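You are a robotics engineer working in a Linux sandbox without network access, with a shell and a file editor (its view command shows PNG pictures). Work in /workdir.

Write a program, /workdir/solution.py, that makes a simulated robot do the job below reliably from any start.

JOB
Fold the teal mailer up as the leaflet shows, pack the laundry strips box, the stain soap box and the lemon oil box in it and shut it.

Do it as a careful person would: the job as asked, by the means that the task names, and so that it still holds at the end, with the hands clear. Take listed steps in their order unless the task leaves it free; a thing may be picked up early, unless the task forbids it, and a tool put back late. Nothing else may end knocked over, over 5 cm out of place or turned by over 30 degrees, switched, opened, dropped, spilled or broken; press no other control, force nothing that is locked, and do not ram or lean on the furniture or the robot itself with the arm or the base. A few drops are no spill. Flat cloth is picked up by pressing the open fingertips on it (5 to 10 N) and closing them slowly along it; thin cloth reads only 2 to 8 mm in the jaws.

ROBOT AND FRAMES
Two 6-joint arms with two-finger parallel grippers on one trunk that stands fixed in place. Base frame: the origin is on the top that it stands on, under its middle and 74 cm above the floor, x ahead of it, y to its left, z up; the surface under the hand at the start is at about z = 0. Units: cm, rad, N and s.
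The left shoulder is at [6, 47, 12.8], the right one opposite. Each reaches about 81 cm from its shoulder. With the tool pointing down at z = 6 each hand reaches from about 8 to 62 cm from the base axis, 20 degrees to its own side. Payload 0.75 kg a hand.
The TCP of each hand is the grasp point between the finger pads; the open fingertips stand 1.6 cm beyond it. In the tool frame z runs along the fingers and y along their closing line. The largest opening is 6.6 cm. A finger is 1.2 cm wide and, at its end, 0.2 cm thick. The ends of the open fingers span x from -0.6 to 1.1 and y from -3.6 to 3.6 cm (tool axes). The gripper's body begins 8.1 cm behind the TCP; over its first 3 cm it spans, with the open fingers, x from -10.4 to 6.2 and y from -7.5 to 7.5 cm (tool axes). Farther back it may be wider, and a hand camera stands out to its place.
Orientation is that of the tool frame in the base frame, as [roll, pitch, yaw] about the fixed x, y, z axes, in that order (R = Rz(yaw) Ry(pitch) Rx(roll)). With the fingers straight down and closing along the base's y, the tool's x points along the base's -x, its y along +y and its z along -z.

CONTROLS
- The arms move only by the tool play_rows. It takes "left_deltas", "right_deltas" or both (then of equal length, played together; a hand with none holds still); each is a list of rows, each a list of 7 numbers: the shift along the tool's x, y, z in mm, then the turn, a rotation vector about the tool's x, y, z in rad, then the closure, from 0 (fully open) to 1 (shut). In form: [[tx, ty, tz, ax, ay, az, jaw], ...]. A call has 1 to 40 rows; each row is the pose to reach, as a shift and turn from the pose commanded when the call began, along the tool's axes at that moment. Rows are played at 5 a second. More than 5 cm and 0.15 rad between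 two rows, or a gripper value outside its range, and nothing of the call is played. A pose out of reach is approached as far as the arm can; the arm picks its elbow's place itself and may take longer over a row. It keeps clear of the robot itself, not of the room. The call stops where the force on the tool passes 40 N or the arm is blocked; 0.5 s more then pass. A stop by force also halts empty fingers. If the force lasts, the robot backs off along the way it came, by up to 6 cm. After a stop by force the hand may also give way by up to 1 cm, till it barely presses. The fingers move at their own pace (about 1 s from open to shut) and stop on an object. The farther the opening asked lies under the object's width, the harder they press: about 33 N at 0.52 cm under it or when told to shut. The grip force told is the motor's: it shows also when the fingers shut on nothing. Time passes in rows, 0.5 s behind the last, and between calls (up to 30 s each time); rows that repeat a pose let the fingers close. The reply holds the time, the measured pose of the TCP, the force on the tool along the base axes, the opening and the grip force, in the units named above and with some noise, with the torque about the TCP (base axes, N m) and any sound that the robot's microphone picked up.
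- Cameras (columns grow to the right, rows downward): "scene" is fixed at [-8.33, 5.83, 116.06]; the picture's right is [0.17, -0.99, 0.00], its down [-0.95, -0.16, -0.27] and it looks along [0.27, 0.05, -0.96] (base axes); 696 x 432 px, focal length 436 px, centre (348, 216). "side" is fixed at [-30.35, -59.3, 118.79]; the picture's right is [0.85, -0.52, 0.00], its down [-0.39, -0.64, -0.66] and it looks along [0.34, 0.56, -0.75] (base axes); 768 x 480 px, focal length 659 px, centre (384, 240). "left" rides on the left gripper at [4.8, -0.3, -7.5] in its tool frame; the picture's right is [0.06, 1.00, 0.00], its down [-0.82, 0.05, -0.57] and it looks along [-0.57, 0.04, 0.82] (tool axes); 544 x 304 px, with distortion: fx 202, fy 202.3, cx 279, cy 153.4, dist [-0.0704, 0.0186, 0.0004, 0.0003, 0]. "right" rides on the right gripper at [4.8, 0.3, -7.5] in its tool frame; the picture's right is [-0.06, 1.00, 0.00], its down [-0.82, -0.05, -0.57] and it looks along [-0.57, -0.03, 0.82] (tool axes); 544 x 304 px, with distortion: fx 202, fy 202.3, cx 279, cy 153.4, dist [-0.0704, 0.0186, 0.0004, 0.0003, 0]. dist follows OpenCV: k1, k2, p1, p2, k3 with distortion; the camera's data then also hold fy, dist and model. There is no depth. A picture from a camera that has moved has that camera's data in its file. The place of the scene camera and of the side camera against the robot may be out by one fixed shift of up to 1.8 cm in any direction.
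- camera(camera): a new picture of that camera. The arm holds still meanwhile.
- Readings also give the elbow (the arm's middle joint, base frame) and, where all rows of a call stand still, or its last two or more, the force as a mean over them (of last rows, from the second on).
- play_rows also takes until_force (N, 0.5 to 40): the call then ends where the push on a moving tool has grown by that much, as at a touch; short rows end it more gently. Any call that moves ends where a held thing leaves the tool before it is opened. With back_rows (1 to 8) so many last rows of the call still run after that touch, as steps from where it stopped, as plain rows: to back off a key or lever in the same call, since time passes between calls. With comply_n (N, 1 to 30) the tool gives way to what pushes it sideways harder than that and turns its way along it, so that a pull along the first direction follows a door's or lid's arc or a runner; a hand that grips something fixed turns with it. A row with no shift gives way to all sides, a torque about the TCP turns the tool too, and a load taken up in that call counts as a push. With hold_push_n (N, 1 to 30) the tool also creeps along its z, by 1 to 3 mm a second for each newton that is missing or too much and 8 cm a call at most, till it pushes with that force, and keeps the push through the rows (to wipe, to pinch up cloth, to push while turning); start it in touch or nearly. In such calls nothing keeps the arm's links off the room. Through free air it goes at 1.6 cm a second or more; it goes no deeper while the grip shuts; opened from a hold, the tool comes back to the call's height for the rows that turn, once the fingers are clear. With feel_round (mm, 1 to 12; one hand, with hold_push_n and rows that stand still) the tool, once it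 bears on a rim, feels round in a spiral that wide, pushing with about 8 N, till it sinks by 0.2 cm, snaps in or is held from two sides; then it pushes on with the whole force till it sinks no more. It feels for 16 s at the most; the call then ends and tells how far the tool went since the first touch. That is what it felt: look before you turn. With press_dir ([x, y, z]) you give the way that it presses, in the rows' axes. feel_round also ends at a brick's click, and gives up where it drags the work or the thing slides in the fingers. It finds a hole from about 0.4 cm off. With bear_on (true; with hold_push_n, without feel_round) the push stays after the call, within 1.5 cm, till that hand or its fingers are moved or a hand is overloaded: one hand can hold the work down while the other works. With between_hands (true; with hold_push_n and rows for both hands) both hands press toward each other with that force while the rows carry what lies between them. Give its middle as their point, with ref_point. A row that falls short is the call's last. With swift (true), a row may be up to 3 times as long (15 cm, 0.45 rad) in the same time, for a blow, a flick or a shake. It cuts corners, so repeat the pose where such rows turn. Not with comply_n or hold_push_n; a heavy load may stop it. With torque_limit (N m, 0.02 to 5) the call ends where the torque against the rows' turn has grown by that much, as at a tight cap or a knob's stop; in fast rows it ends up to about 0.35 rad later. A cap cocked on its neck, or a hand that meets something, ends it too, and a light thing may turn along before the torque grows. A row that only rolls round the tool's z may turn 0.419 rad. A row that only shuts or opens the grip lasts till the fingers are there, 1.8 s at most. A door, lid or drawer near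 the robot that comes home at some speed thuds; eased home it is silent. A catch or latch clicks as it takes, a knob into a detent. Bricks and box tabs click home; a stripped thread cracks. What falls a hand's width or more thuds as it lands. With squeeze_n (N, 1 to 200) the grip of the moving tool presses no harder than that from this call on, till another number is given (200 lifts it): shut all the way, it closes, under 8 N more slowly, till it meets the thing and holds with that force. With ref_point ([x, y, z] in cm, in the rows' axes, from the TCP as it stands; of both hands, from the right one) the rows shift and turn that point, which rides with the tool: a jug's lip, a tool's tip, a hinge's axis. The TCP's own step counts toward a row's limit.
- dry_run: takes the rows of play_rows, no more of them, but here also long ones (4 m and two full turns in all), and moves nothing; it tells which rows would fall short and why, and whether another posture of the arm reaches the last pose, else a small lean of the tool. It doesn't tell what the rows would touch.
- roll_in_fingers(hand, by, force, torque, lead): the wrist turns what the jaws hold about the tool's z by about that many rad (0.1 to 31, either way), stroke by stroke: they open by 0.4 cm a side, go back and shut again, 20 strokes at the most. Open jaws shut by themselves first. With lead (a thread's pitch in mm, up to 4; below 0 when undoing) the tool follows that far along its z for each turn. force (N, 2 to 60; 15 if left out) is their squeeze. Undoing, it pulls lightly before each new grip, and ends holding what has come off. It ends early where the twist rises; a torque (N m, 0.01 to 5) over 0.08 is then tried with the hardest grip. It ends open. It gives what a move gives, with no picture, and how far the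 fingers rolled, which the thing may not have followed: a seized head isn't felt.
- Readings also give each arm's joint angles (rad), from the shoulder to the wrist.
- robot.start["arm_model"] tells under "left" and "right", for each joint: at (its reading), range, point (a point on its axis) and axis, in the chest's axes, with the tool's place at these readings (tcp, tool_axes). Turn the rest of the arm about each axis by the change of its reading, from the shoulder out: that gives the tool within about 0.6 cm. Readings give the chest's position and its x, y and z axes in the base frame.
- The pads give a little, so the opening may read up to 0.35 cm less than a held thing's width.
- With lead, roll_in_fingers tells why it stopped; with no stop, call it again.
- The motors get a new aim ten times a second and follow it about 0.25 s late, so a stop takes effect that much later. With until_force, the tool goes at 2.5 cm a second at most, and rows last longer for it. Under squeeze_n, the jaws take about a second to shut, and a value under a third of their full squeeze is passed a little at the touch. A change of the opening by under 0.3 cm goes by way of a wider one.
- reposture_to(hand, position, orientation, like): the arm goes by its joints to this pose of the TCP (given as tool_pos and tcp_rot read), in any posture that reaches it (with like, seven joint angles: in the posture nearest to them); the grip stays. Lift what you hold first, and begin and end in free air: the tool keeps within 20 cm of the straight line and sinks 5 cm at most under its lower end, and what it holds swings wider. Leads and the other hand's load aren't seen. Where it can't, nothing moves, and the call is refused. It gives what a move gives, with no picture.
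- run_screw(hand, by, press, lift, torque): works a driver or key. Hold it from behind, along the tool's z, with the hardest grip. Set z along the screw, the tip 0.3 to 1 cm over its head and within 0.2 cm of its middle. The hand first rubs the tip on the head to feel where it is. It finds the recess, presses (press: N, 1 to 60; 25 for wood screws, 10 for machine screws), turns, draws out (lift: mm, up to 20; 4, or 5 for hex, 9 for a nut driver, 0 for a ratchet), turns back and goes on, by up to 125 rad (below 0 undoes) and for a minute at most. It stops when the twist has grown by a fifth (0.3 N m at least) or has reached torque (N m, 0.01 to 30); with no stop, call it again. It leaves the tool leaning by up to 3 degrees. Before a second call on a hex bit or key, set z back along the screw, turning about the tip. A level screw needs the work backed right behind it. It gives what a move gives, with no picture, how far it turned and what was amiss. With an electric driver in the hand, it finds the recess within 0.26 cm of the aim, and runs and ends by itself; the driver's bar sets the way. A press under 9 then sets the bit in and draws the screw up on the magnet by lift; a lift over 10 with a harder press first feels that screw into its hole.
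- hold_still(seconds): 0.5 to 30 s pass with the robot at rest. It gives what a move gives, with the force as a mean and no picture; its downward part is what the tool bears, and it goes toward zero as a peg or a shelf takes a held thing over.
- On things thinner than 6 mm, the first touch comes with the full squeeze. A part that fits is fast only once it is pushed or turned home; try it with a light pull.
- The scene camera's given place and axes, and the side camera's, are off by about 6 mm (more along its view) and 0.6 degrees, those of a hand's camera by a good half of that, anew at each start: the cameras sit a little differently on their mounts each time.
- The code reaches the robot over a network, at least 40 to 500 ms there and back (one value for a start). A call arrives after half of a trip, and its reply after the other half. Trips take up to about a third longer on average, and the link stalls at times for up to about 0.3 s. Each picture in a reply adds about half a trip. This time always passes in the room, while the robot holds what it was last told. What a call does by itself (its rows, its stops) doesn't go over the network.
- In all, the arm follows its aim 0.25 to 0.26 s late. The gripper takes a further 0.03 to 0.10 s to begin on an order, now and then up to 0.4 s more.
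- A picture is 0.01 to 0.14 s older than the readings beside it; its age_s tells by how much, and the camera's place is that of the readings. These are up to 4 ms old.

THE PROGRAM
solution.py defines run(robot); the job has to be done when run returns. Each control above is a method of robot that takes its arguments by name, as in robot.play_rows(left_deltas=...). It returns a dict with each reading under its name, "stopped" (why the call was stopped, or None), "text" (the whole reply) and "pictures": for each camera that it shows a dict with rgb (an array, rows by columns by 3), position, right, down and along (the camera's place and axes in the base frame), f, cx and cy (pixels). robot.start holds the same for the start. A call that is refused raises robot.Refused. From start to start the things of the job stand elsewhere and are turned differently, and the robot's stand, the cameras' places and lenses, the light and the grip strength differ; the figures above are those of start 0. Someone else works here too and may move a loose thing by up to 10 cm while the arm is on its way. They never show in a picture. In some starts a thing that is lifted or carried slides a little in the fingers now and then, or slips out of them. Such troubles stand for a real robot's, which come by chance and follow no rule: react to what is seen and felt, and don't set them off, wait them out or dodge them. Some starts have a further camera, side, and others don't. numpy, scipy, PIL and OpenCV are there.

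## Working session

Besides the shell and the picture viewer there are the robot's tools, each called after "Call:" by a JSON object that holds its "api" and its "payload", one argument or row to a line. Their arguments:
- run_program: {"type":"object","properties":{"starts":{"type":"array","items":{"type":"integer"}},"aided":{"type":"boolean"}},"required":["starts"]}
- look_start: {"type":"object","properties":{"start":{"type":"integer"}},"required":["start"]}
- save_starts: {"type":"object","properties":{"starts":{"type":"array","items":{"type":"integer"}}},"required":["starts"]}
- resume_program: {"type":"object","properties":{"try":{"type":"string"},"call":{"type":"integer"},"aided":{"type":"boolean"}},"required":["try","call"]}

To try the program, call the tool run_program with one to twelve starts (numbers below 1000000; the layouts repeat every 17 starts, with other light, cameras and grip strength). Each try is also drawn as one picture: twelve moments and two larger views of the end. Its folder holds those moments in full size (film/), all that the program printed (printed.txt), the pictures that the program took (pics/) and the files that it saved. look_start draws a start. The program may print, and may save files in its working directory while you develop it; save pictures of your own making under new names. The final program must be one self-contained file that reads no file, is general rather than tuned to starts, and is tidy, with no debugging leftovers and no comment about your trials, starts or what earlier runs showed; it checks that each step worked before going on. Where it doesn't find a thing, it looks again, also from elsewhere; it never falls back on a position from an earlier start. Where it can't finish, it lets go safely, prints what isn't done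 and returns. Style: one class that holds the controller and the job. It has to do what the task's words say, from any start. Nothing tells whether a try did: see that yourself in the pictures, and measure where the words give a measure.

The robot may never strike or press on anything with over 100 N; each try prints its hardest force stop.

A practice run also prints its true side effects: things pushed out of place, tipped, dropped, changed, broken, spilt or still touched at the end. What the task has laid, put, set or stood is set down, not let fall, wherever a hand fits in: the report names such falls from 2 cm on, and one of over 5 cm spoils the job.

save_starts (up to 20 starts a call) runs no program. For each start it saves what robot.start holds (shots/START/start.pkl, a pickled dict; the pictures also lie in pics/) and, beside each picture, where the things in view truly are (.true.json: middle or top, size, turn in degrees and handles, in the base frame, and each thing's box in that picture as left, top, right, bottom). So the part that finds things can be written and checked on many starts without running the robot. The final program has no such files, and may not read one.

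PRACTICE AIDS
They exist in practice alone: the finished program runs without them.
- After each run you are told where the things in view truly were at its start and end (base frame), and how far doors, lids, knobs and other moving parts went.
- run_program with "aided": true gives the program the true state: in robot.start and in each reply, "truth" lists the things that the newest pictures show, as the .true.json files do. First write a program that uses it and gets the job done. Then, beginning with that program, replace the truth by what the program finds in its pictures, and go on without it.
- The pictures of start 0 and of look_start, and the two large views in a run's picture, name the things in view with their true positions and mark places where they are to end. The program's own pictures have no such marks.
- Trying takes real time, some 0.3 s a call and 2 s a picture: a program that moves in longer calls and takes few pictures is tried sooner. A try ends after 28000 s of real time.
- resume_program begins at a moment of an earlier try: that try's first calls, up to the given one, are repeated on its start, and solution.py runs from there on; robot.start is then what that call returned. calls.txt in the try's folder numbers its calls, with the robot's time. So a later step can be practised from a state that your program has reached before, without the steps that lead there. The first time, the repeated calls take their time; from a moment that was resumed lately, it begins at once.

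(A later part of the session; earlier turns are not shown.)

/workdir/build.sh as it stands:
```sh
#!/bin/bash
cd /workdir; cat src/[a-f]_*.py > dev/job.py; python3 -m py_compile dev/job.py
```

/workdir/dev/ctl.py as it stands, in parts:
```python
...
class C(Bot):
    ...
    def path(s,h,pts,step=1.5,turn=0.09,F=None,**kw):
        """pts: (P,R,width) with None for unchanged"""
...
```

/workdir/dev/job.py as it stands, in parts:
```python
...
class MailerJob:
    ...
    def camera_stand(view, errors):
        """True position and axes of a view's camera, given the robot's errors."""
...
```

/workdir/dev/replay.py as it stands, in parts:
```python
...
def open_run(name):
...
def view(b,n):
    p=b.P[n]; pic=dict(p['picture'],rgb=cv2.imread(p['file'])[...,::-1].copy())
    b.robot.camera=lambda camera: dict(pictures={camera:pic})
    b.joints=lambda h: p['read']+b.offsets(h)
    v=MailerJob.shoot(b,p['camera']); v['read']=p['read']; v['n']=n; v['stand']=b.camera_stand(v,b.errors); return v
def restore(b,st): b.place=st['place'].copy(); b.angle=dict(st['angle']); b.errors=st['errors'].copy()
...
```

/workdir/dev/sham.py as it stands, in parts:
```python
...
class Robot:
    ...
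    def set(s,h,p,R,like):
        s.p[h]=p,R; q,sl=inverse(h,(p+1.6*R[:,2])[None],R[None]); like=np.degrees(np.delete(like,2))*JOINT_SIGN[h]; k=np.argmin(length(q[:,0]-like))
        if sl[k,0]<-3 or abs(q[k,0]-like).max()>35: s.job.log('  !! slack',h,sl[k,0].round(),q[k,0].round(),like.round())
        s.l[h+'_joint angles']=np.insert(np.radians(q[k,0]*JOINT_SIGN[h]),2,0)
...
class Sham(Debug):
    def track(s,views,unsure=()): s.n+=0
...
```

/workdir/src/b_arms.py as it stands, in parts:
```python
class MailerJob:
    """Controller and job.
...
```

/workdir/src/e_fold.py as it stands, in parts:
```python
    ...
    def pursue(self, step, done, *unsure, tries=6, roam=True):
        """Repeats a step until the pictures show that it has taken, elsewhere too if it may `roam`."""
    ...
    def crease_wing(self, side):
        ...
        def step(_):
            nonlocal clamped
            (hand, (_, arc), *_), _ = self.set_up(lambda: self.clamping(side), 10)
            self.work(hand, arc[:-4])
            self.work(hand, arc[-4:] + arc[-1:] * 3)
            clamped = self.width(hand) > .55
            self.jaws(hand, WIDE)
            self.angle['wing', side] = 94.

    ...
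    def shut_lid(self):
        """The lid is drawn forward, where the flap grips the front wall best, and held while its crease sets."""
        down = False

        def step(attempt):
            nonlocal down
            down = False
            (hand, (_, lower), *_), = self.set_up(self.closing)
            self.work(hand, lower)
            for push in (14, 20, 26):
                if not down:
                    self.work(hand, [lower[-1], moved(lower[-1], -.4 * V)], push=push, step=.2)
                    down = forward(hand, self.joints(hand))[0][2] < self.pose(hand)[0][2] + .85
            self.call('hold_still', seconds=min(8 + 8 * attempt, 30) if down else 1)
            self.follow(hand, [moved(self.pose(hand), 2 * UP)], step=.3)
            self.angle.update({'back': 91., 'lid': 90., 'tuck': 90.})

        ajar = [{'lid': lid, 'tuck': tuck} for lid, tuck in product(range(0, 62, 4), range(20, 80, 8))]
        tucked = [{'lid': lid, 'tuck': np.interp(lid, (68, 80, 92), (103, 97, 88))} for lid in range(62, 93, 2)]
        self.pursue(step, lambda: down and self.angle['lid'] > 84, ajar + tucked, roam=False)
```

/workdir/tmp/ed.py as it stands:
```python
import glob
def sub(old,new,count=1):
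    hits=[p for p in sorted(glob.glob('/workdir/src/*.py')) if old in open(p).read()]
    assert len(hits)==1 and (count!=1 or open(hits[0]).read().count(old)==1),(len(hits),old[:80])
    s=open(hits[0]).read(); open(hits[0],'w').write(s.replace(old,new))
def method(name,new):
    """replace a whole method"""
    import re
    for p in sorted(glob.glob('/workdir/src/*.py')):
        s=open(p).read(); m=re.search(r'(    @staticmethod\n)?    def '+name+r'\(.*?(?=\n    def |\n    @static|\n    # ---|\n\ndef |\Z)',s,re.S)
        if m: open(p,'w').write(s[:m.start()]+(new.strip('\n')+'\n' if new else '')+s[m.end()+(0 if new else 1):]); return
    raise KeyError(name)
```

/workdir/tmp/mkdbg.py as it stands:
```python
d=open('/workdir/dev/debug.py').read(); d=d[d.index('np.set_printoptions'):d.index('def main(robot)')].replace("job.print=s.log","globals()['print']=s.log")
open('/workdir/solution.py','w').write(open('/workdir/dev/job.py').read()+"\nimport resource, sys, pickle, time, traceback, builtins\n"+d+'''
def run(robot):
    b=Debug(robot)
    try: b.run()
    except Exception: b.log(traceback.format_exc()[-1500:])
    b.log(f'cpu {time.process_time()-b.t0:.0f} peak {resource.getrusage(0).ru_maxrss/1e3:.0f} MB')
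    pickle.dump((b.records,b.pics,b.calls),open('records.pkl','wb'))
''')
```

```bash
cd /workdir/tmp && cat > p.py <<'E'
from ed import *
sub("self.angle['wing', side] = 94.","self.angle['wing', side] = 94. if clamped else 15.")
sub("self.angle.update({'back': 91., 'lid': 90., 'tuck': 90.})","self.angle.update({'back': 89., 'lid': 92. if down else 76., 'tuck': 88. if down else 100.})")
sub("""        tucked = [{'lid': lid, 'tuck': np.interp(lid, (68, 80, 92), (103, 97, 88))} for lid in range(62, 93, 2)]
        self.pursue(step, lambda: down and self.angle['lid'] > 84, ajar + tucked, roam=False)""",
"""        tucked = [{'back': back, 'lid': tip - back, 'tuck': np.interp(tip - back, (68, 80, 95), (103, 97, 85))}
                  for back, tip in product((87.5, 91), range(152, 183, 3))]
        self.pursue(step, lambda: down and self.angle['back'] + self.angle['lid'] > 174, ajar + tucked, roam=False)""")
sub("""        ajar = [{'lid': lid, 'tuck': tuck} for""","""        ajar = [{'back': 89., 'lid': lid, 'tuck': tuck} for""")
E
python p.py && cd .. && ./build.sh && python tmp/mkdbg.py && cat > tmp/lv2.py <<'E'
import sys; sys.path.insert(0,'/workdir/dev')
from replay import *
ajar = [{'back': 89., 'lid': lid, 'tuck': tuck} for lid, tuck in product(range(0, 62, 4), range(20, 80, 8))]
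tucked = [{'back': back, 'lid': tip - back, 'tuck': np.interp(tip - back, (68, 80, 95), (103, 97, 85))} for back, tip in product((87.5, 91), range(152, 183, 3))]
for run in sys.argv[1:]:
    b=open_run(run); b.out=open('/dev/null','w')
    for rec in list(b.recs):
        u=rec.get('unsure')
        if not u or set(u[0][0])!={'lid','tuck'}: continue
        vs=[view(b,n) for n in rec['ns']]; T={k[12:]:v.get('now') for k,v in rec['truth'].items() if 'teal' in k}
        out=[]
        for pri in ({'back':89.,'lid':92.,'tuck':88.},{'back':89.,'lid':76.,'tuck':100.}):
            restore(b,rec['before']); b.angle.update(pri)
            for v in vs: v['stand']=b.camera_stand(v,b.errors)
            MailerJob.track(b,vs,[ajar+tucked]); out.append((round(b.angle['back']),round(b.angle['lid'])))
        print(run,rec['ns'][0],'true',T.get('back wall'),T.get('lid'),'est',out,flush=True)
E
(OMP_NUM_THREADS=1 python tmp/lv2.py 088_start47 088_start42 088_start36 088_start44 088_start46 088_start40 088_start41 088_start43 &  OMP_NUM_THREADS=1 python dev/sham.py 5 >/dev/null; wait); grep -v glance tmp/sham5/log.txt | grep "==\|plan stay\|Stop\|Trace\|folded\|Error" | cut -c1-140
```

```text
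088_start47 719 true 87.4 94.7 est [(90, 82), (90, 95)]
088_start47 734 true 87.4 94.7 est [(90, 95), (90, 95)]
088_start47 749 true 87.4 94.7 est [(90, 83), (90, 83)]
088_start47 764 true 87.4 94.7 est [(90, 83), (90, 95)]
088_start47 779 true 87.4 94.7 est [(90, 83), (90, 95)]
088_start42 715 true 91.1 74.9 est [(93, 74), (93, 74)]
088_start42 730 true 91.1 91.0 est [(93, 91), (93, 91)]
088_start36 710 true 88.1 93.8 est [(90, 95), (90, 95)]
088_start44 736 true 91.1 91.0 est [(92, 87), (92, 87)]
088_start46 745 true 87.9 94.2 est [(90, 95), (90, 95)]
088_start40 915 true 91.1 91.0 est [(93, 86), (93, 91)]
088_start41 751 true 91.1 91.1 est [(93, 82), (93, 82)]
088_start43 795 true 91.1 91.0 est [(93, 91), (93, 91)]
0 == 0 find the blank and pull it into the open  cpu 0
42   plan stay c1.0 left#4/8 m1.9 r1.9
47   plan stay c1.0 left#4/8 m1.9 r1.9
75 == 1 lift the front wall off the table  cpu 4
75   plan stay c1.0 left#4/8 m1.9 r1.9
122 == 2 raise the back wall  cpu 4
140   plan stay c1.0 left#40/80 m2.3 r1.2 right#89/160 m1.2 r1.2
173 == 3 raise the front wall  cpu 21
192   plan stay c1.0 left#3/4 m3.2 r1.1 right#56/160 m1.2 r1.2
222 == 4 fold in the right back ear  cpu 25
222   plan stay c1.0 right#0/2 m2.0 r1.2 left#4/6 m3.9 r1.7
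250 == 5 fold in the right front ear  cpu 26
269   plan stay c1.0 right#0/2 m1.4 r1.1 left#0/6 m3.7 r1.1
297 == 6 fold in the left back ear  cpu 27
317   plan stay c1.0 left#0/2 m2.0 r1.0 right#0/6 m3.7 r2.2
346 == 7 fold in the left front ear  cpu 28
346   plan stay c1.0 left#0/2 m1.4 r1.4 right#0/6 m3.7 r2.2
374 == 8 fold the right side wall  cpu 29
374   plan stay c0.8 right#0/1 m0.8 r0.8 left#0/4 m1.0 r1.0
412 == 9 fold the left side wall  cpu 29
412   plan stay c0.5 left#0/1 m0.8 r0.5 right#0/6 m2.0 r2.0
448 == 10 pack the laundry strips box  cpu 30
451   plan stay c1.0 right#1/4 m1.2 r1.2
476 == 11 pack the stain soap box  cpu 30
497   plan stay c1.0 right#1/4 m1.2 r1.2
522 == 12 pack the lemon oil box  cpu 31
525   plan stay c1.0 right#1/4 m1.7 r1.7
551 == 13 fold the tuck flap  cpu 31
570   plan stay c1.0 left#2/4 m1.1 r1.1 right#3/12 m2.0 r2.0
600 == 14 fold the right wing  cpu 33
618   plan stay c1.0 right#0/1 m1.3 r1.2 left#0/6 m2.0 r1.7
645 == 15 fold the left wing  cpu 33
664   plan stay c1.0 left#0/1 m1.3 r1.0 right#0/6 m1.1 r1.1
695 == 16 shut the lid  cpu 34
714   plan stay c1.0 left#6/8 m2.9 r2.0
732 The mailer is folded, packed and shut.
```

```bash
cd /workdir && grep -n "174" src/*.py | head; ls; wc -l dev/job.py solution.py
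```

```text
src/e_fold.py:150:            (hand, (_, near, arc), *_), _ = self.set_up(lambda: self.flattening(174 + 3 * (attempt % 2)), 16)
src/e_fold.py:396:        self.pursue(step, lambda: down and self.angle['back'] + self.angle['lid'] > 174, ajar + tucked, roam=False)
build.sh
dev
pics
runs
shots
solution.py
src
start0
tmp
  1875 dev/job.py
  1985 solution.py
  3860 total
```

```bash
cd /workdir && sed -i '396s/> 174/> 171/' src/e_fold.py && sed -n 335,400p src/e_fold.py && ./build.sh && python tmp/mkdbg.py && python -m py_compile solution.py && wc -l solution.py && cp dev/job.py tmp/job_B.py
```

```text
            nonlocal clamped
            (hand, (_, arc), *_), _ = self.set_up(lambda: self.clamping(side), 10)
            self.work(hand, arc[:-4])
            self.work(hand, arc[-4:] + arc[-1:] * 3)
            clamped = self.width(hand) > .55
            self.jaws(hand, WIDE)
            self.angle['wing', side] = 94. if clamped else 15.

        self.pursue(step, lambda: clamped and self.angle['wing', side] > 80, self.between(('wing', side), -10, 115),
                    self.between('tuck', 35, 85), self.leaning())

    def closing(self, top=122):
        """Ways to straddle the edge between lid and tuck flap, to bend the flap in and to bring the lid down.

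        The fingers bear far from the edge, so that the flap's spring doesn't push the mailer away.
        A lid whose flap is behind the front wall already is only pressed down.
        """
        lid, tuck, card, ways = self.angle['lid'], self.angle['tuck'], self.card(), []
        tree = cKDTree(self.card(without=['lid', 'tuck', *product(['wing'], SIDES)]))
        for side, flip, slant in product(SIDES, SIDES, (20, 8)):
            pose = section(vec(0, TUCK_HINGE, 0), -V, flip)

            def at(lid, tuck, share=0):
                """The hand tips over on the lid until, at a share of 1, it is off the flap."""
                on_lid = vec(np.interp(tuck, (50, 90, 120), (2, 3.7, 5.7)), -.02)
                across = on_lid - on_wall(tuck, 4.3, .17)
                return self.on_lid(lid, pose(on_lid, (1 - share) * atan2(*-across) - share * 88,
                                             min(WIDE, length(across) + 3 * share), 1, -side * slant),
                                   np.interp(lid, (70, 88), (0, 1)))

            wide, bent = moved(at(lid, tuck), opening=WIDE), np.interp(lid, (0, 55), (10, 52))
            if lid < 61:
                lower = ([wide] + [at(*angles) for angles in np.linspace((lid, tuck), (bent, top), 10)]
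                         + [at(angle, top) for angle in np.linspace(bent, 68, 14)]
                         + [at(68 + 9 * share, top, share) for share in np.linspace(0, 1, 8)])
            else:
                lower = [at(angle, top, 1) for angle in np.linspace(min(lid - 8, 70), 77, 5)]
            stages = [[moved(lower[0], back=8)], lower + [at(angle, top, 1) for angle in np.linspace(77, 92, 6)]]
            ways.append(self.way(side, stages, tree, (20 - slant) / 100 + (flip != side) / 10))
        return ways, [], card

    def shut_lid(self):
        """The lid is drawn forward, where the flap grips the front wall best, and held while its crease sets."""
        down = False

        def step(attempt):
            nonlocal down
            down = False
            (hand, (_, lower), *_), = self.set_up(self.closing)
            self.work(hand, lower)
            for push in (14, 20, 26):
                if not down:
                    self.work(hand, [lower[-1], moved(lower[-1], -.4 * V)], push=push, step=.2)
                    down = forward(hand, self.joints(hand))[0][2] < self.pose(hand)[0][2] + .85
            self.call('hold_still', seconds=min(8 + 8 * attempt, 30) if down else 1)
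            self.follow(hand, [moved(self.pose(hand), 2 * UP)], step=.3)
            self.angle.update({'back': 89., 'lid': 92. if down else 76., 'tuck': 88. if down else 100.})

        ajar = [{'back': 89., 'lid': lid, 'tuck': tuck} for lid, tuck in product(range(0, 62, 4), range(20, 80, 8))]
        tucked = [{'back': back, 'lid': tip - back, 'tuck': np.interp(tip - back, (68, 80, 95), (103, 97, 85))}
                  for back, tip in product((87.5, 91), range(152, 183, 3))]
        self.pursue(step, lambda: down and self.angle['back'] + self.angle['lid'] > 171, ajar + tucked, roam=False)
1985 solution.py
```

Call:
{"api": "run_program", "payload": {
  "starts": [34,48,37,39,35,38,45,49,50,57,59,64],
  "aided": true
}}

```text
start 34: the program ran to its end; ended at 1252 s after 893 calls; force stops 0; side effects: none; picture: runs/089_start34/film.png
truly, at the start (base frame, cm): teal mailer middle [7.3, 24.5, 0.2], turned -61.0 degrees; laundry strips box middle [25.5, -22.2, 1.7], turned -119.0 degrees; teal mailer inside top [7.7, 24.7, 0.3], turned -61.0 degrees; stain soap box middle [17.6, -17.9, 1.8], turned -119.0 degrees; lemon oil box middle [10.1, -13.8, 1.8], turned -119.0 degrees; teal mailer right inner wall middle [17.8, 5.5, 0.2], turned to 0.0 degrees (shut 90.0, open 0.0); small black board middle [17.8, -18.0, 0.5], turned -119.0 degrees; teal mailer right lid wing middle [30.4, 23.6, 0.2], turned to 0.0 degrees (shut 90.0, open 0.0); teal mailer right back ear middle [22.1, 17.9, 0.2], turned to 0.0 degrees (shut 90.0, open 0.0); teal mailer right wall top middle [15.9, 8.9, 0.2], turned to 0.0 degrees (shut 90.0, open 0.0); teal mailer lid middle [24.6, 34.0, 0.2], turned to -0.0 degrees (shut 90.0, open 0.0); teal mailer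 back wall middle [16.1, 29.3, 0.2], turned to -0.0 degrees (shut 90.0, open 0.0); teal mailer right outer wall middle [14.0, 12.3, 0.2], turned to 0.0 degrees (shut 90.0, open 0.0); teal mailer tuck flap middle [32.9, 38.5, 0.2], turned to -0.0 degrees (shut 90.0, open 0.0); teal mailer right front ear middle [4.9, 8.5, 0.2], turned to -0.0 degrees (shut 90.0, open 0.0); teal mailer left lid wing middle [19.0, 44.4, 0.2], turned to 0.0 degrees (shut 90.0, open 0.0)
truly, at the end (base frame, cm): teal mailer middle [40.4, -2.7, 0.2], turned -45.0 degrees; laundry strips box middle [44.5, -5.9, 1.1], turned 45.0 degrees; stain soap box middle [36.9, 1.7, 1.2], turned 45.0 degrees; lemon oil box middle [40.8, -1.9, 1.2], turned 45.0 degrees; teal mailer left wall top middle [33.3, 4.5, 7.3], turned to 81.9 degrees (shut 90.0, open 0.0); teal mailer left front ear middle [30.7, 1.9, 3.7], turned to 89.6 degrees (shut 90.0, open 0.0); teal mailer left lid wing middle [34.0, 3.9, 4.4], turned to 92.2 degrees (shut 90.0, open 0.0); teal mailer left outer wall middle [33.1, 4.7, 3.7], turned to 89.7 degrees (shut 90.0, open 0.0); teal mailer left inner wall middle [33.6, 4.2, 3.9], turned to 97.5 degrees (shut 90.0, open 0.0); teal mailer front wall middle [35.7, -7.3, 3.7], turned to 86.8 degrees (shut 90.0, open 0.0); teal mailer tuck flap middle [36.0, -7.0, 3.6], turned to 88.5 degrees (shut 90.0, open 0.0); teal mailer lid middle [40.4, -2.7, 7.0], turned to 91.0 degrees (shut 90.0, open 0.0); teal mailer right wall top middle [47.4, -9.8, 7.3], turned to 80.4 degrees (shut 90.0, open 0.0); teal mailer right front ear middle [44.7, -12.4, 3.7], turned to 89.6 degrees (shut 90.0, open 0.0); teal mailer right lid wing middle [46.8, -9.1, 4.4], turned to 91.6 degrees (shut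 90.0, open 0.0); teal mailer right inner wall middle [47.1, -9.6, 3.9], turned to 99.0 degrees (shut 90.0, open 0.0)
truly, parts that move: teal mailer right inner wall turns from 90 (shut) to 0 (open) degrees: 0 at the start, -0.3 to 110.9 on the way, 99 at the end; teal mailer right lid wing turns from 90 (shut) to 0 (open) degrees: 0 at the start, -1.4 to 172 on the way, 91.6 at the end; teal mailer right back ear turns from 90 (shut) to 0 (open) degrees: 0 at the start, 0 to 146.9 on the way, 89.6 at the end; teal mailer right wall top turns from 90 (shut) to 0 (open) degrees: 0 at the start, -0.3 to 81.6 on the way, 80.4 at the end; teal mailer lid turns from 90 (shut) to 0 (open) degrees: -0 at the start, -0 to 91.1 on the way, 91 at the end; teal mailer back wall turns from 90 (shut) to 0 (open) degrees: -0 at the start, -0.1 to 91.2 on the way, 91.1 at the end; teal mailer right outer wall turns from 90 (shut) to 0 (open) degrees: 0 at the start, -0.1 to 90.3 on the way, 89.7 at the end; teal mailer tuck flap turns from 90 (shut) to 0 (open) degrees: -0 at the start, -0 to 127.4 on the way, 88.5 at the end

start 48: the program ran to its end; ended at 1298 s after 770 calls; force stops 0; side effects: none; picture: runs/089_start48/film.png
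truly, at the start (base frame, cm): teal mailer middle [11.2, 28.6, 0.2], turned -110.0 degrees; laundry strips box middle [23.7, -23.2, 1.7], turned -160.0 degrees; teal mailer inside top [11.5, 28.4, 0.3], turned -110.0 degrees; stain soap box middle [20.6, -14.6, 1.8], turned -160.0 degrees; lemon oil box middle [17.7, -6.6, 1.8], turned -160.0 degrees; teal mailer right lid wing middle [25.7, 10.6, 0.2], turned to 0.0 degrees (shut 90.0, open 0.0); small black board middle [20.7, -14.9, 0.5], turned -160.0 degrees; teal mailer right back ear middle [16.0, 13.1, 0.2], turned to 0.0 degrees (shut 90.0, open 0.0); teal mailer tuck flap middle [38.6, 18.6, 0.2], turned to -0.0 degrees (shut 90.0, open 0.0); teal mailer lid middle [29.7, 21.8, 0.2], turned to -0.0 degrees (shut 90.0, open 0.0); teal mailer left lid wing middle [33.8, 33.0, 0.2], turned to 0.0 degrees (shut 90.0, open 0.0); teal mailer back wall middle [20.5, 25.2, 0.2], turned to -0.0 degrees (shut 90.0, open 0.0); teal mailer right inner wall middle [3.8, 8.3, 0.2], turned to 0.0 degrees (shut 90.0, open 0.0); teal mailer right wall top middle [5.1, 11.9, 0.2], turned to 0.0 degrees (shut 90.0, open 0.0); teal mailer left back ear middle [24.8, 37.3, 0.2], turned to 0.0 degrees (shut 90.0, open 0.0); teal mailer right outer wall middle [6.4, 15.5, 0.2], turned to 0.0 degrees (shut 90.0, open 0.0)
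truly, at the end (base frame, cm): teal mailer middle [43.7, 2.4, 0.2], turned -45.0 degrees; laundry strips box middle [47.7, -1.1, 1.1], turned 45.0 degrees; stain soap box middle [40.2, 7.0, 1.2], turned 45.0 degrees; lemon oil box middle [43.8, 3.0, 1.2], turned -135.0 degrees; teal mailer front wall middle [39.0, -2.3, 3.7], turned to 85.8 degrees (shut 90.0, open 0.0); teal mailer tuck flap middle [39.4, -1.9, 3.6], turned to 88.5 degrees (shut 90.0, open 0.0); teal mailer lid middle [43.8, 2.5, 7.0], turned to 91.0 degrees (shut 90.0, open 0.0); teal mailer right wall top middle [50.8, -4.7, 7.3], turned to 80.8 degrees (shut 90.0, open 0.0); teal mailer right front ear middle [48.1, -7.3, 3.8], turned to 89.6 degrees (shut 90.0, open 0.0); teal mailer left wall top middle [36.7, 9.5, 7.3], turned to 81.3 degrees (shut 90.0, open 0.0); teal mailer right lid wing middle [50.2, -4.0, 4.4], turned to 92.4 degrees (shut 90.0, open 0.0); teal mailer left front ear middle [34.0, 6.9, 3.8], turned to 89.6 degrees (shut 90.0, open 0.0); teal mailer right inner wall middle [50.5, -4.4, 3.9], turned to 98.5 degrees (shut 90.0, open 0.0); teal mailer right outer wall middle [51.0, -4.9, 3.7], turned to 89.7 degrees (shut 90.0, open 0.0); teal mailer left outer wall middle [36.4, 9.8, 3.7], turned to 89.7 degrees (shut 90.0, open 0.0); teal mailer left lid wing middle [37.4, 8.9, 4.4], turned to 92.7 degrees (shut 90.0, open 0.0)
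truly, parts that move: teal mailer right lid wing turns from 90 (shut) to 0 (open) degrees: 0 at the start, -0.2 to 172 on the way, 92.4 at the end; teal mailer right back ear turns from 90 (shut) to 0 (open) degrees: 0 at the start, 0 to 143.5 on the way, 89.6 at the end; teal mailer tuck flap turns from 90 (shut) to 0 (open) degrees: -0 at the start, -0 to 128.1 on the way, 88.5 at the end; teal mailer lid turns from 90 (shut) to 0 (open) degrees: -0 at the start, -0.8 to 91.1 on the way, 91 at the end; teal mailer left lid wing turns from 90 (shut) to 0 (open) degrees: 0 at the start, 0 to 172 on the way, 92.7 at the end; teal mailer back wall turns from 90 (shut) to 0 (open) degrees: -0 at the start, -0.1 to 91.1 on the way, 91.1 at the end; teal mailer right inner wall turns from 90 (shut) to 0 (open) degrees: 0 at the start, -0.1 to 110.6 on the way, 98.5 at the end; teal mailer right wall top turns from 90 (shut) to 0 (open) degrees: 0 at the start, -0.1 to 81.6 on the way, 80.8 at the end

start 37: the program ran to its end; ended at 1117 s after 803 calls; force stops 0; side effects: none; picture: runs/089_start37/film.png
truly, at the start (base frame, cm): teal mailer middle [6.5, 22.9, 0.2], turned -78.0 degrees; laundry strips box middle [26.9, -7.0, 1.7], turned -23.0 degrees; stain soap box middle [23.4, -15.4, 1.8], turned -23.0 degrees; lemon oil box middle [20.1, -23.2, 1.8], turned -23.0 degrees; small black board middle [23.5, -15.1, 0.5], turned -23.0 degrees; teal mailer tuck flap middle [35.0, 28.9, 0.2], turned to -0.0 degrees (shut 90.0, open 0.0); teal mailer lid middle [25.8, 27.0, 0.2], turned to -0.0 degrees (shut 90.0, open 0.0); teal mailer left lid wing middle [23.4, 38.6, 0.2], turned to 0.0 degrees (shut 90.0, open 0.0); teal mailer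 right lid wing middle [28.3, 15.4, 0.2], turned to 0.0 degrees (shut 90.0, open 0.0); teal mailer back wall middle [16.2, 24.9, 0.2], turned to -0.0 degrees (shut 90.0, open 0.0); teal mailer right inner wall middle [10.9, 1.7, 0.2], turned to 0.0 degrees (shut 90.0, open 0.0); teal mailer right back ear middle [18.7, 12.3, 0.2], turned to 0.0 degrees (shut 90.0, open 0.0); teal mailer left back ear middle [13.4, 37.5, 0.2], turned to 0.0 degrees (shut 90.0, open 0.0); teal mailer right wall top middle [10.2, 5.5, 0.2], turned to 0.0 degrees (shut 90.0, open 0.0); teal mailer right outer wall middle [9.4, 9.3, 0.2], turned to 0.0 degrees (shut 90.0, open 0.0); leaflet middle [53.8, 61.7, 13.3], turned -91.0 degrees
truly, at the end (base frame, cm): teal mailer middle [41.0, 0.0, 0.2], turned -46.0 degrees; laundry strips box middle [45.2, -3.1, 1.1], turned 44.0 degrees; stain soap box middle [37.6, 4.2, 1.2], turned -134.0 degrees; lemon oil box middle [41.4, 0.6, 1.2], turned -135.0 degrees; teal mailer left wall top middle [34.0, 7.2, 7.3], turned to 82.2 degrees (shut 90.0, open 0.0); teal mailer left front ear middle [31.3, 4.6, 3.8], turned to 89.5 degrees (shut 90.0, open 0.0); teal mailer left lid wing middle [34.9, 6.7, 4.4], turned to 93.4 degrees (shut 90.0, open 0.0); teal mailer left inner wall middle [34.3, 6.9, 3.8], turned to 97.2 degrees (shut 90.0, open 0.0); teal mailer left outer wall middle [33.8, 7.4, 3.7], turned to 89.6 degrees (shut 90.0, open 0.0); teal mailer front wall middle [36.2, -4.6, 3.7], turned to 85.9 degrees (shut 90.0, open 0.0); teal mailer tuck flap middle [36.7, -4.2, 3.6], turned to 85.9 degrees (shut 90.0, open 0.0); teal mailer lid middle [41.2, 0.2, 7.0], turned to 93.4 degrees (shut 90.0, open 0.0); teal mailer right wall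 top middle [48.0, -7.1, 7.3], turned to 83.3 degrees (shut 90.0, open 0.0); teal mailer left back ear middle [36.6, 9.7, 3.6], turned to 89.6 degrees (shut 90.0, open 0.0); teal mailer right front ear middle [45.3, -9.8, 3.8], turned to 89.5 degrees (shut 90.0, open 0.0); teal mailer right lid wing middle [47.6, -6.2, 4.4], turned to 93.2 degrees (shut 90.0, open 0.0)
truly, parts that move: teal mailer tuck flap turns from 90 (shut) to 0 (open) degrees: -0 at the start, -0 to 126.7 on the way, 85.9 at the end; teal mailer lid turns from 90 (shut) to 0 (open) degrees: -0 at the start, -0 to 93.4 on the way, 93.4 at the end; teal mailer left lid wing turns from 90 (shut) to 0 (open) degrees: 0 at the start, 0 to 172 on the way, 93.4 at the end; teal mailer right lid wing turns from 90 (shut) to 0 (open) degrees: 0 at the start, 0 to 172 on the way, 93.2 at the end; teal mailer back wall turns from 90 (shut) to 0 (open) degrees: -0 at the start, -0.1 to 88.7 on the way, 88.7 at the end; teal mailer right inner wall turns from 90 (shut) to 0 (open) degrees: 0 at the start, 0 to 109.5 on the way, 96.1 at the end; teal mailer right back ear turns from 90 (shut) to 0 (open) degrees: 0 at the start, 0 to 143.9 on the way, 89.5 at the end; teal mailer left back ear turns from 90 (shut) to 0 (open) degrees: 0 at the start, 0 to 139.2 on the way, 89.6 at the end

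start 39: the program ran to its end; ended at 1210 s after 807 calls; force stops 0; side effects: none; picture: runs/089_start39/film.png
truly, at the start (base frame, cm): teal mailer middle [9.7, 28.1, 0.2], turned -90.0 degrees; laundry strips box middle [15.1, -15.4, 1.7], turned 72.0 degrees; teal mailer inside top [10.1, 28.1, 0.3], turned -90.0 degrees; stain soap box middle [23.7, -18.2, 1.8], turned 72.0 degrees; lemon oil box middle [31.8, -20.7, 1.8], turned 72.0 degrees; teal mailer tuck flap middle [38.9, 28.3, 0.2], turned to -0.0 degrees (shut 90.0, open 0.0); teal mailer lid middle [29.4, 28.2, 0.2], turned to -0.0 degrees (shut 90.0, open 0.0); teal mailer left lid wing middle [29.4, 40.1, 0.2], turned to 0.0 degrees (shut 90.0, open 0.0); teal mailer right lid wing middle [29.6, 16.3, 0.2], turned to 0.0 degrees (shut 90.0, open 0.0); small black board middle [23.5, -18.1, 0.5], turned 72.0 degrees; teal mailer back wall middle [19.7, 28.2, 0.2], turned to -0.0 degrees (shut 90.0, open 0.0); teal mailer left back ear middle [19.5, 41.0, 0.2], turned to 0.0 degrees (shut 90.0, open 0.0); teal mailer right back ear middle [19.6, 15.3, 0.2], turned to 0.0 degrees (shut 90.0, open 0.0); teal mailer right inner wall middle [9.8, 6.5, 0.2], turned to 0.0 degrees (shut 90.0, open 0.0); teal mailer right wall top middle [9.8, 10.3, 0.2], turned to 0.0 degrees (shut 90.0, open 0.0); teal mailer left outer wall middle [9.6, 42.0, 0.2], turned to 0.0 degrees (shut 90.0, open 0.0)
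truly, at the end (base frame, cm): teal mailer middle [31.2, 4.7, 0.2], turned -119.0 degrees; laundry strips box middle [29.4, 0.0, 1.1], turned 153.0 degrees; stain soap box middle [34.4, 9.3, 1.2], turned 150.0 degrees; lemon oil box middle [31.5, 5.0, 1.2], turned 151.0 degrees; teal mailer right wall top middle [26.3, -4.0, 7.3], turned to 79.3 degrees (shut 90.0, open 0.0); teal mailer right front ear middle [23.0, -2.2, 3.8], turned to 89.6 degrees (shut 90.0, open 0.0); teal mailer right lid wing middle [27.0, -3.2, 4.4], turned to 94.0 degrees (shut 90.0, open 0.0); teal mailer right inner wall middle [26.5, -3.7, 3.9], turned to 100.0 degrees (shut 90.0, open 0.0); teal mailer right outer wall middle [26.1, -4.3, 3.7], turned to 89.7 degrees (shut 90.0, open 0.0); teal mailer lid middle [31.3, 4.6, 7.0], turned to 92.2 degrees (shut 90.0, open 0.0); teal mailer right back ear middle [29.4, -5.7, 3.6], turned to 89.6 degrees (shut 90.0, open 0.0); teal mailer front wall middle [25.4, 8.0, 3.7], turned to 85.6 degrees (shut 90.0, open 0.0); teal mailer tuck flap middle [25.9, 7.7, 3.6], turned to 87.3 degrees (shut 90.0, open 0.0); teal mailer back wall middle [36.8, 1.6, 3.7], turned to 90.0 degrees (shut 90.0, open 0.0); small black board middle [23.5, -18.1, 0.5], turned 72.0 degrees; teal mailer left wall top middle [36.1, 13.5, 7.3], turned to 82.4 degrees (shut 90.0, open 0.0)
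truly, parts that move: teal mailer tuck flap turns from 90 (shut) to 0 (open) degrees: -0 at the start, -0 to 128.6 on the way, 87.3 at the end; teal mailer lid turns from 90 (shut) to 0 (open) degrees: -0 at the start, -1.5 to 92.2 on the way, 92.2 at the end; teal mailer left lid wing turns from 90 (shut) to 0 (open) degrees: 0 at the start, 0 to 172 on the way, 93.3 at the end; teal mailer right lid wing turns from 90 (shut) to 0 (open) degrees: 0 at the start, 0 to 172 on the way, 94 at the end; teal mailer back wall turns from 90 (shut) to 0 (open) degrees: -0 at the start, -0.1 to 91.1 on the way, 90 at the end; teal mailer left back ear turns from 90 (shut) to 0 (open) degrees: 0 at the start, -0.1 to 142.7 on the way, 89.6 at the end; teal mailer right back ear turns from 90 (shut) to 0 (open) degrees: 0 at the start, 0 to 149.9 on the way, 89.6 at the end; teal mailer right inner wall turns from 90 (shut) to 0 (open) degrees: 0 at the start, 0 to 109.9 on the way, 100 at the end

start 35: the program ran to its end; ended at 1552 s after 894 calls; force stops 0; side effects: none; picture: runs/089_start35/film.png
truly, at the start (base frame, cm): teal mailer middle [10.0, -22.6, 0.2], turned 87.0 degrees; laundry strips box middle [5.9, 29.0, 1.7], turned -11.0 degrees; teal mailer inside top [9.6, -22.5, 0.3], turned 87.0 degrees; stain soap box middle [4.1, 20.1, 1.8], turned -11.0 degrees; lemon oil box middle [2.4, 11.8, 1.8], turned -11.0 degrees; teal mailer front wall middle [19.9, -23.0, 0.2], turned to 0.0 degrees (shut 90.0, open 0.0); teal mailer left front ear middle [19.2, -35.9, 0.2], turned to -0.0 degrees (shut 90.0, open 0.0); teal mailer right front ear middle [20.4, -10.2, 0.2], turned to 0.0 degrees (shut 90.0, open 0.0); teal mailer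 right inner wall middle [11.0, -1.0, 0.2], turned to 0.0 degrees (shut 90.0, open 0.0); teal mailer right wall top middle [10.9, -4.8, 0.2], turned to 0.0 degrees (shut 90.0, open 0.0); teal mailer right outer wall middle [10.7, -8.7, 0.2], turned to 0.0 degrees (shut 90.0, open 0.0); teal mailer left outer wall middle [9.3, -36.4, 0.2], turned to 0.0 degrees (shut 90.0, open 0.0); small black board middle [4.2, 20.4, 0.5], turned -11.0 degrees; teal mailer back wall middle [0.0, -22.1, 0.2], turned to -0.0 degrees (shut 90.0, open 0.0); teal mailer left back ear middle [-0.4, -34.9, 0.2], turned to 0.0 degrees (shut 90.0, open 0.0); teal mailer right back ear middle [0.8, -9.2, 0.2], turned to 0.0 degrees (shut 90.0, open 0.0)
truly, at the end (base frame, cm): teal mailer middle [-23.0, 8.3, 0.2], turned 59.0 degrees; laundry strips box middle [-20.7, 12.7, 1.1], turned -30.0 degrees; teal mailer inside top [-23.4, 8.5, 0.3], turned 59.0 degrees; stain soap box middle [-26.5, 3.7, 1.2], turned -30.0 degrees; lemon oil box middle [-24.0, 8.4, 1.2], turned -31.0 degrees; teal mailer right wall top middle [-17.8, 16.8, 7.3], turned to 76.4 degrees (shut 90.0, open 0.0); teal mailer left wall top middle [-28.3, -0.3, 7.3], turned to 78.6 degrees (shut 90.0, open 0.0); teal mailer right front ear middle [-14.5, 14.8, 3.9], turned to 89.6 degrees (shut 90.0, open 0.0); teal mailer right lid wing middle [-18.8, 16.5, 4.4], turned to 89.2 degrees (shut 90.0, open 0.0); teal mailer right inner wall middle [-18.0, 16.5, 3.9], turned to 102.8 degrees (shut 90.0, open 0.0); teal mailer left front ear middle [-24.9, -2.3, 3.9], turned to 89.7 degrees (shut 90.0, open 0.0); teal mailer right outer wall middle [-17.6, 17.1, 3.7], turned to 89.7 degrees (shut 90.0, open 0.0); teal mailer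 lid middle [-23.6, 8.6, 7.1], turned to 94.9 degrees (shut 90.0, open 0.0); teal mailer left lid wing middle [-28.3, 0.9, 4.5], turned to 93.7 degrees (shut 90.0, open 0.0); teal mailer right back ear middle [-21.0, 18.8, 3.8], turned to 89.6 degrees (shut 90.0, open 0.0); teal mailer left inner wall middle [-28.1, 0.0, 3.9], turned to 100.7 degrees (shut 90.0, open 0.0)
truly, parts that move: teal mailer front wall turns from 90 (shut) to 0 (open) degrees: 0 at the start, 0 to 160.1 on the way, 83.7 at the end; teal mailer left front ear turns from 90 (shut) to 0 (open) degrees: -0 at the start, -73.5 to 99.5 on the way, 89.7 at the end; teal mailer right front ear turns from 90 (shut) to 0 (open) degrees: 0 at the start, -73.5 to 101.7 on the way, 89.6 at the end; teal mailer right inner wall turns from 90 (shut) to 0 (open) degrees: 0 at the start, 0 to 110 on the way, 102.8 at the end; teal mailer right wall top turns from 90 (shut) to 0 (open) degrees: 0 at the start, 0 to 80.3 on the way, 76.4 at the end; teal mailer right outer wall turns from 90 (shut) to 0 (open) degrees: 0 at the start, -0.1 to 90.4 on the way, 89.7 at the end; teal mailer left outer wall turns from 90 (shut) to 0 (open) degrees: 0 at the start, -0.4 to 90.3 on the way, 89.7 at the end; teal mailer back wall turns from 90 (shut) to 0 (open) degrees: -0 at the start, -0.1 to 91.1 on the way, 86.2 at the end

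start 38: the program ran to its end; ended at 1512 s after 864 calls; force stops 0; side effects: none; picture: runs/089_start38/film.png
truly, at the start (base frame, cm): teal mailer middle [10.0, 23.1, 0.2], turned -64.0 degrees; laundry strips box middle [16.9, -22.8, 1.7], turned 128.0 degrees; teal mailer inside top [10.4, 23.3, 0.3], turned -64.0 degrees; stain soap box middle [24.1, -17.3, 1.8], turned 128.0 degrees; lemon oil box middle [30.9, -12.1, 1.8], turned 128.0 degrees; teal mailer tuck flap middle [36.3, 35.8, 0.2], turned to -0.0 degrees (shut 90.0, open 0.0); teal mailer right lid wing middle [33.0, 21.0, 0.2], turned to 0.0 degrees (shut 90.0, open 0.0); teal mailer lid middle [27.8, 31.7, 0.2], turned to -0.0 degrees (shut 90.0, open 0.0); small black board middle [23.9, -17.4, 0.5], turned 128.0 degrees; teal mailer right inner wall middle [19.4, 3.6, 0.2], turned to 0.0 degrees (shut 90.0, open 0.0); teal mailer right wall top middle [17.8, 7.1, 0.2], turned to 0.0 degrees (shut 90.0, open 0.0); leaflet middle [51.4, 57.3, 13.3], turned -83.0 degrees; teal mailer right back ear middle [24.5, 15.8, 0.2], turned to 0.0 degrees (shut 90.0, open 0.0); teal mailer left lid wing middle [22.7, 42.4, 0.2], turned to 0.0 degrees (shut 90.0, open 0.0); teal mailer right outer wall middle [16.1, 10.6, 0.2], turned to 0.0 degrees (shut 90.0, open 0.0); teal mailer back wall middle [19.0, 27.4, 0.2], turned to -0.0 degrees (shut 90.0, open 0.0)
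truly, at the end (base frame, cm): teal mailer middle [38.0, 4.8, 0.2], turned -60.0 degrees; laundry strips box middle [41.1, 0.7, 1.1], turned -150.0 degrees; teal mailer inside top [38.3, 5.0, 0.3], turned -60.0 degrees; stain soap box middle [35.2, 10.0, 1.2], turned -150.0 degrees; lemon oil box middle [38.2, 5.6, 1.2], turned 30.0 degrees; teal mailer left wall top middle [33.0, 13.5, 7.3], turned to 81.6 degrees (shut 90.0, open 0.0); teal mailer left front ear middle [29.7, 11.6, 3.8], turned to 89.5 degrees (shut 90.0, open 0.0); teal mailer left outer wall middle [32.8, 13.8, 3.7], turned to 89.7 degrees (shut 90.0, open 0.0); teal mailer left lid wing middle [33.6, 12.7, 4.4], turned to 93.8 degrees (shut 90.0, open 0.0); teal mailer left inner wall middle [33.2, 13.2, 3.9], turned to 97.7 degrees (shut 90.0, open 0.0); teal mailer left back ear middle [36.0, 15.2, 3.5], turned to 89.6 degrees (shut 90.0, open 0.0); teal mailer right wall top middle [43.0, -3.9, 7.3], turned to 80.9 degrees (shut 90.0, open 0.0); teal mailer right front ear middle [39.6, -5.8, 3.8], turned to 89.5 degrees (shut 90.0, open 0.0); teal mailer front wall middle [32.1, 1.5, 3.7], turned to 84.4 degrees (shut 90.0, open 0.0); teal mailer lid middle [38.0, 4.8, 7.0], turned to 91.0 degrees (shut 90.0, open 0.0); teal mailer tuck flap middle [32.7, 1.8, 3.6], turned to 88.5 degrees (shut 90.0, open 0.0)
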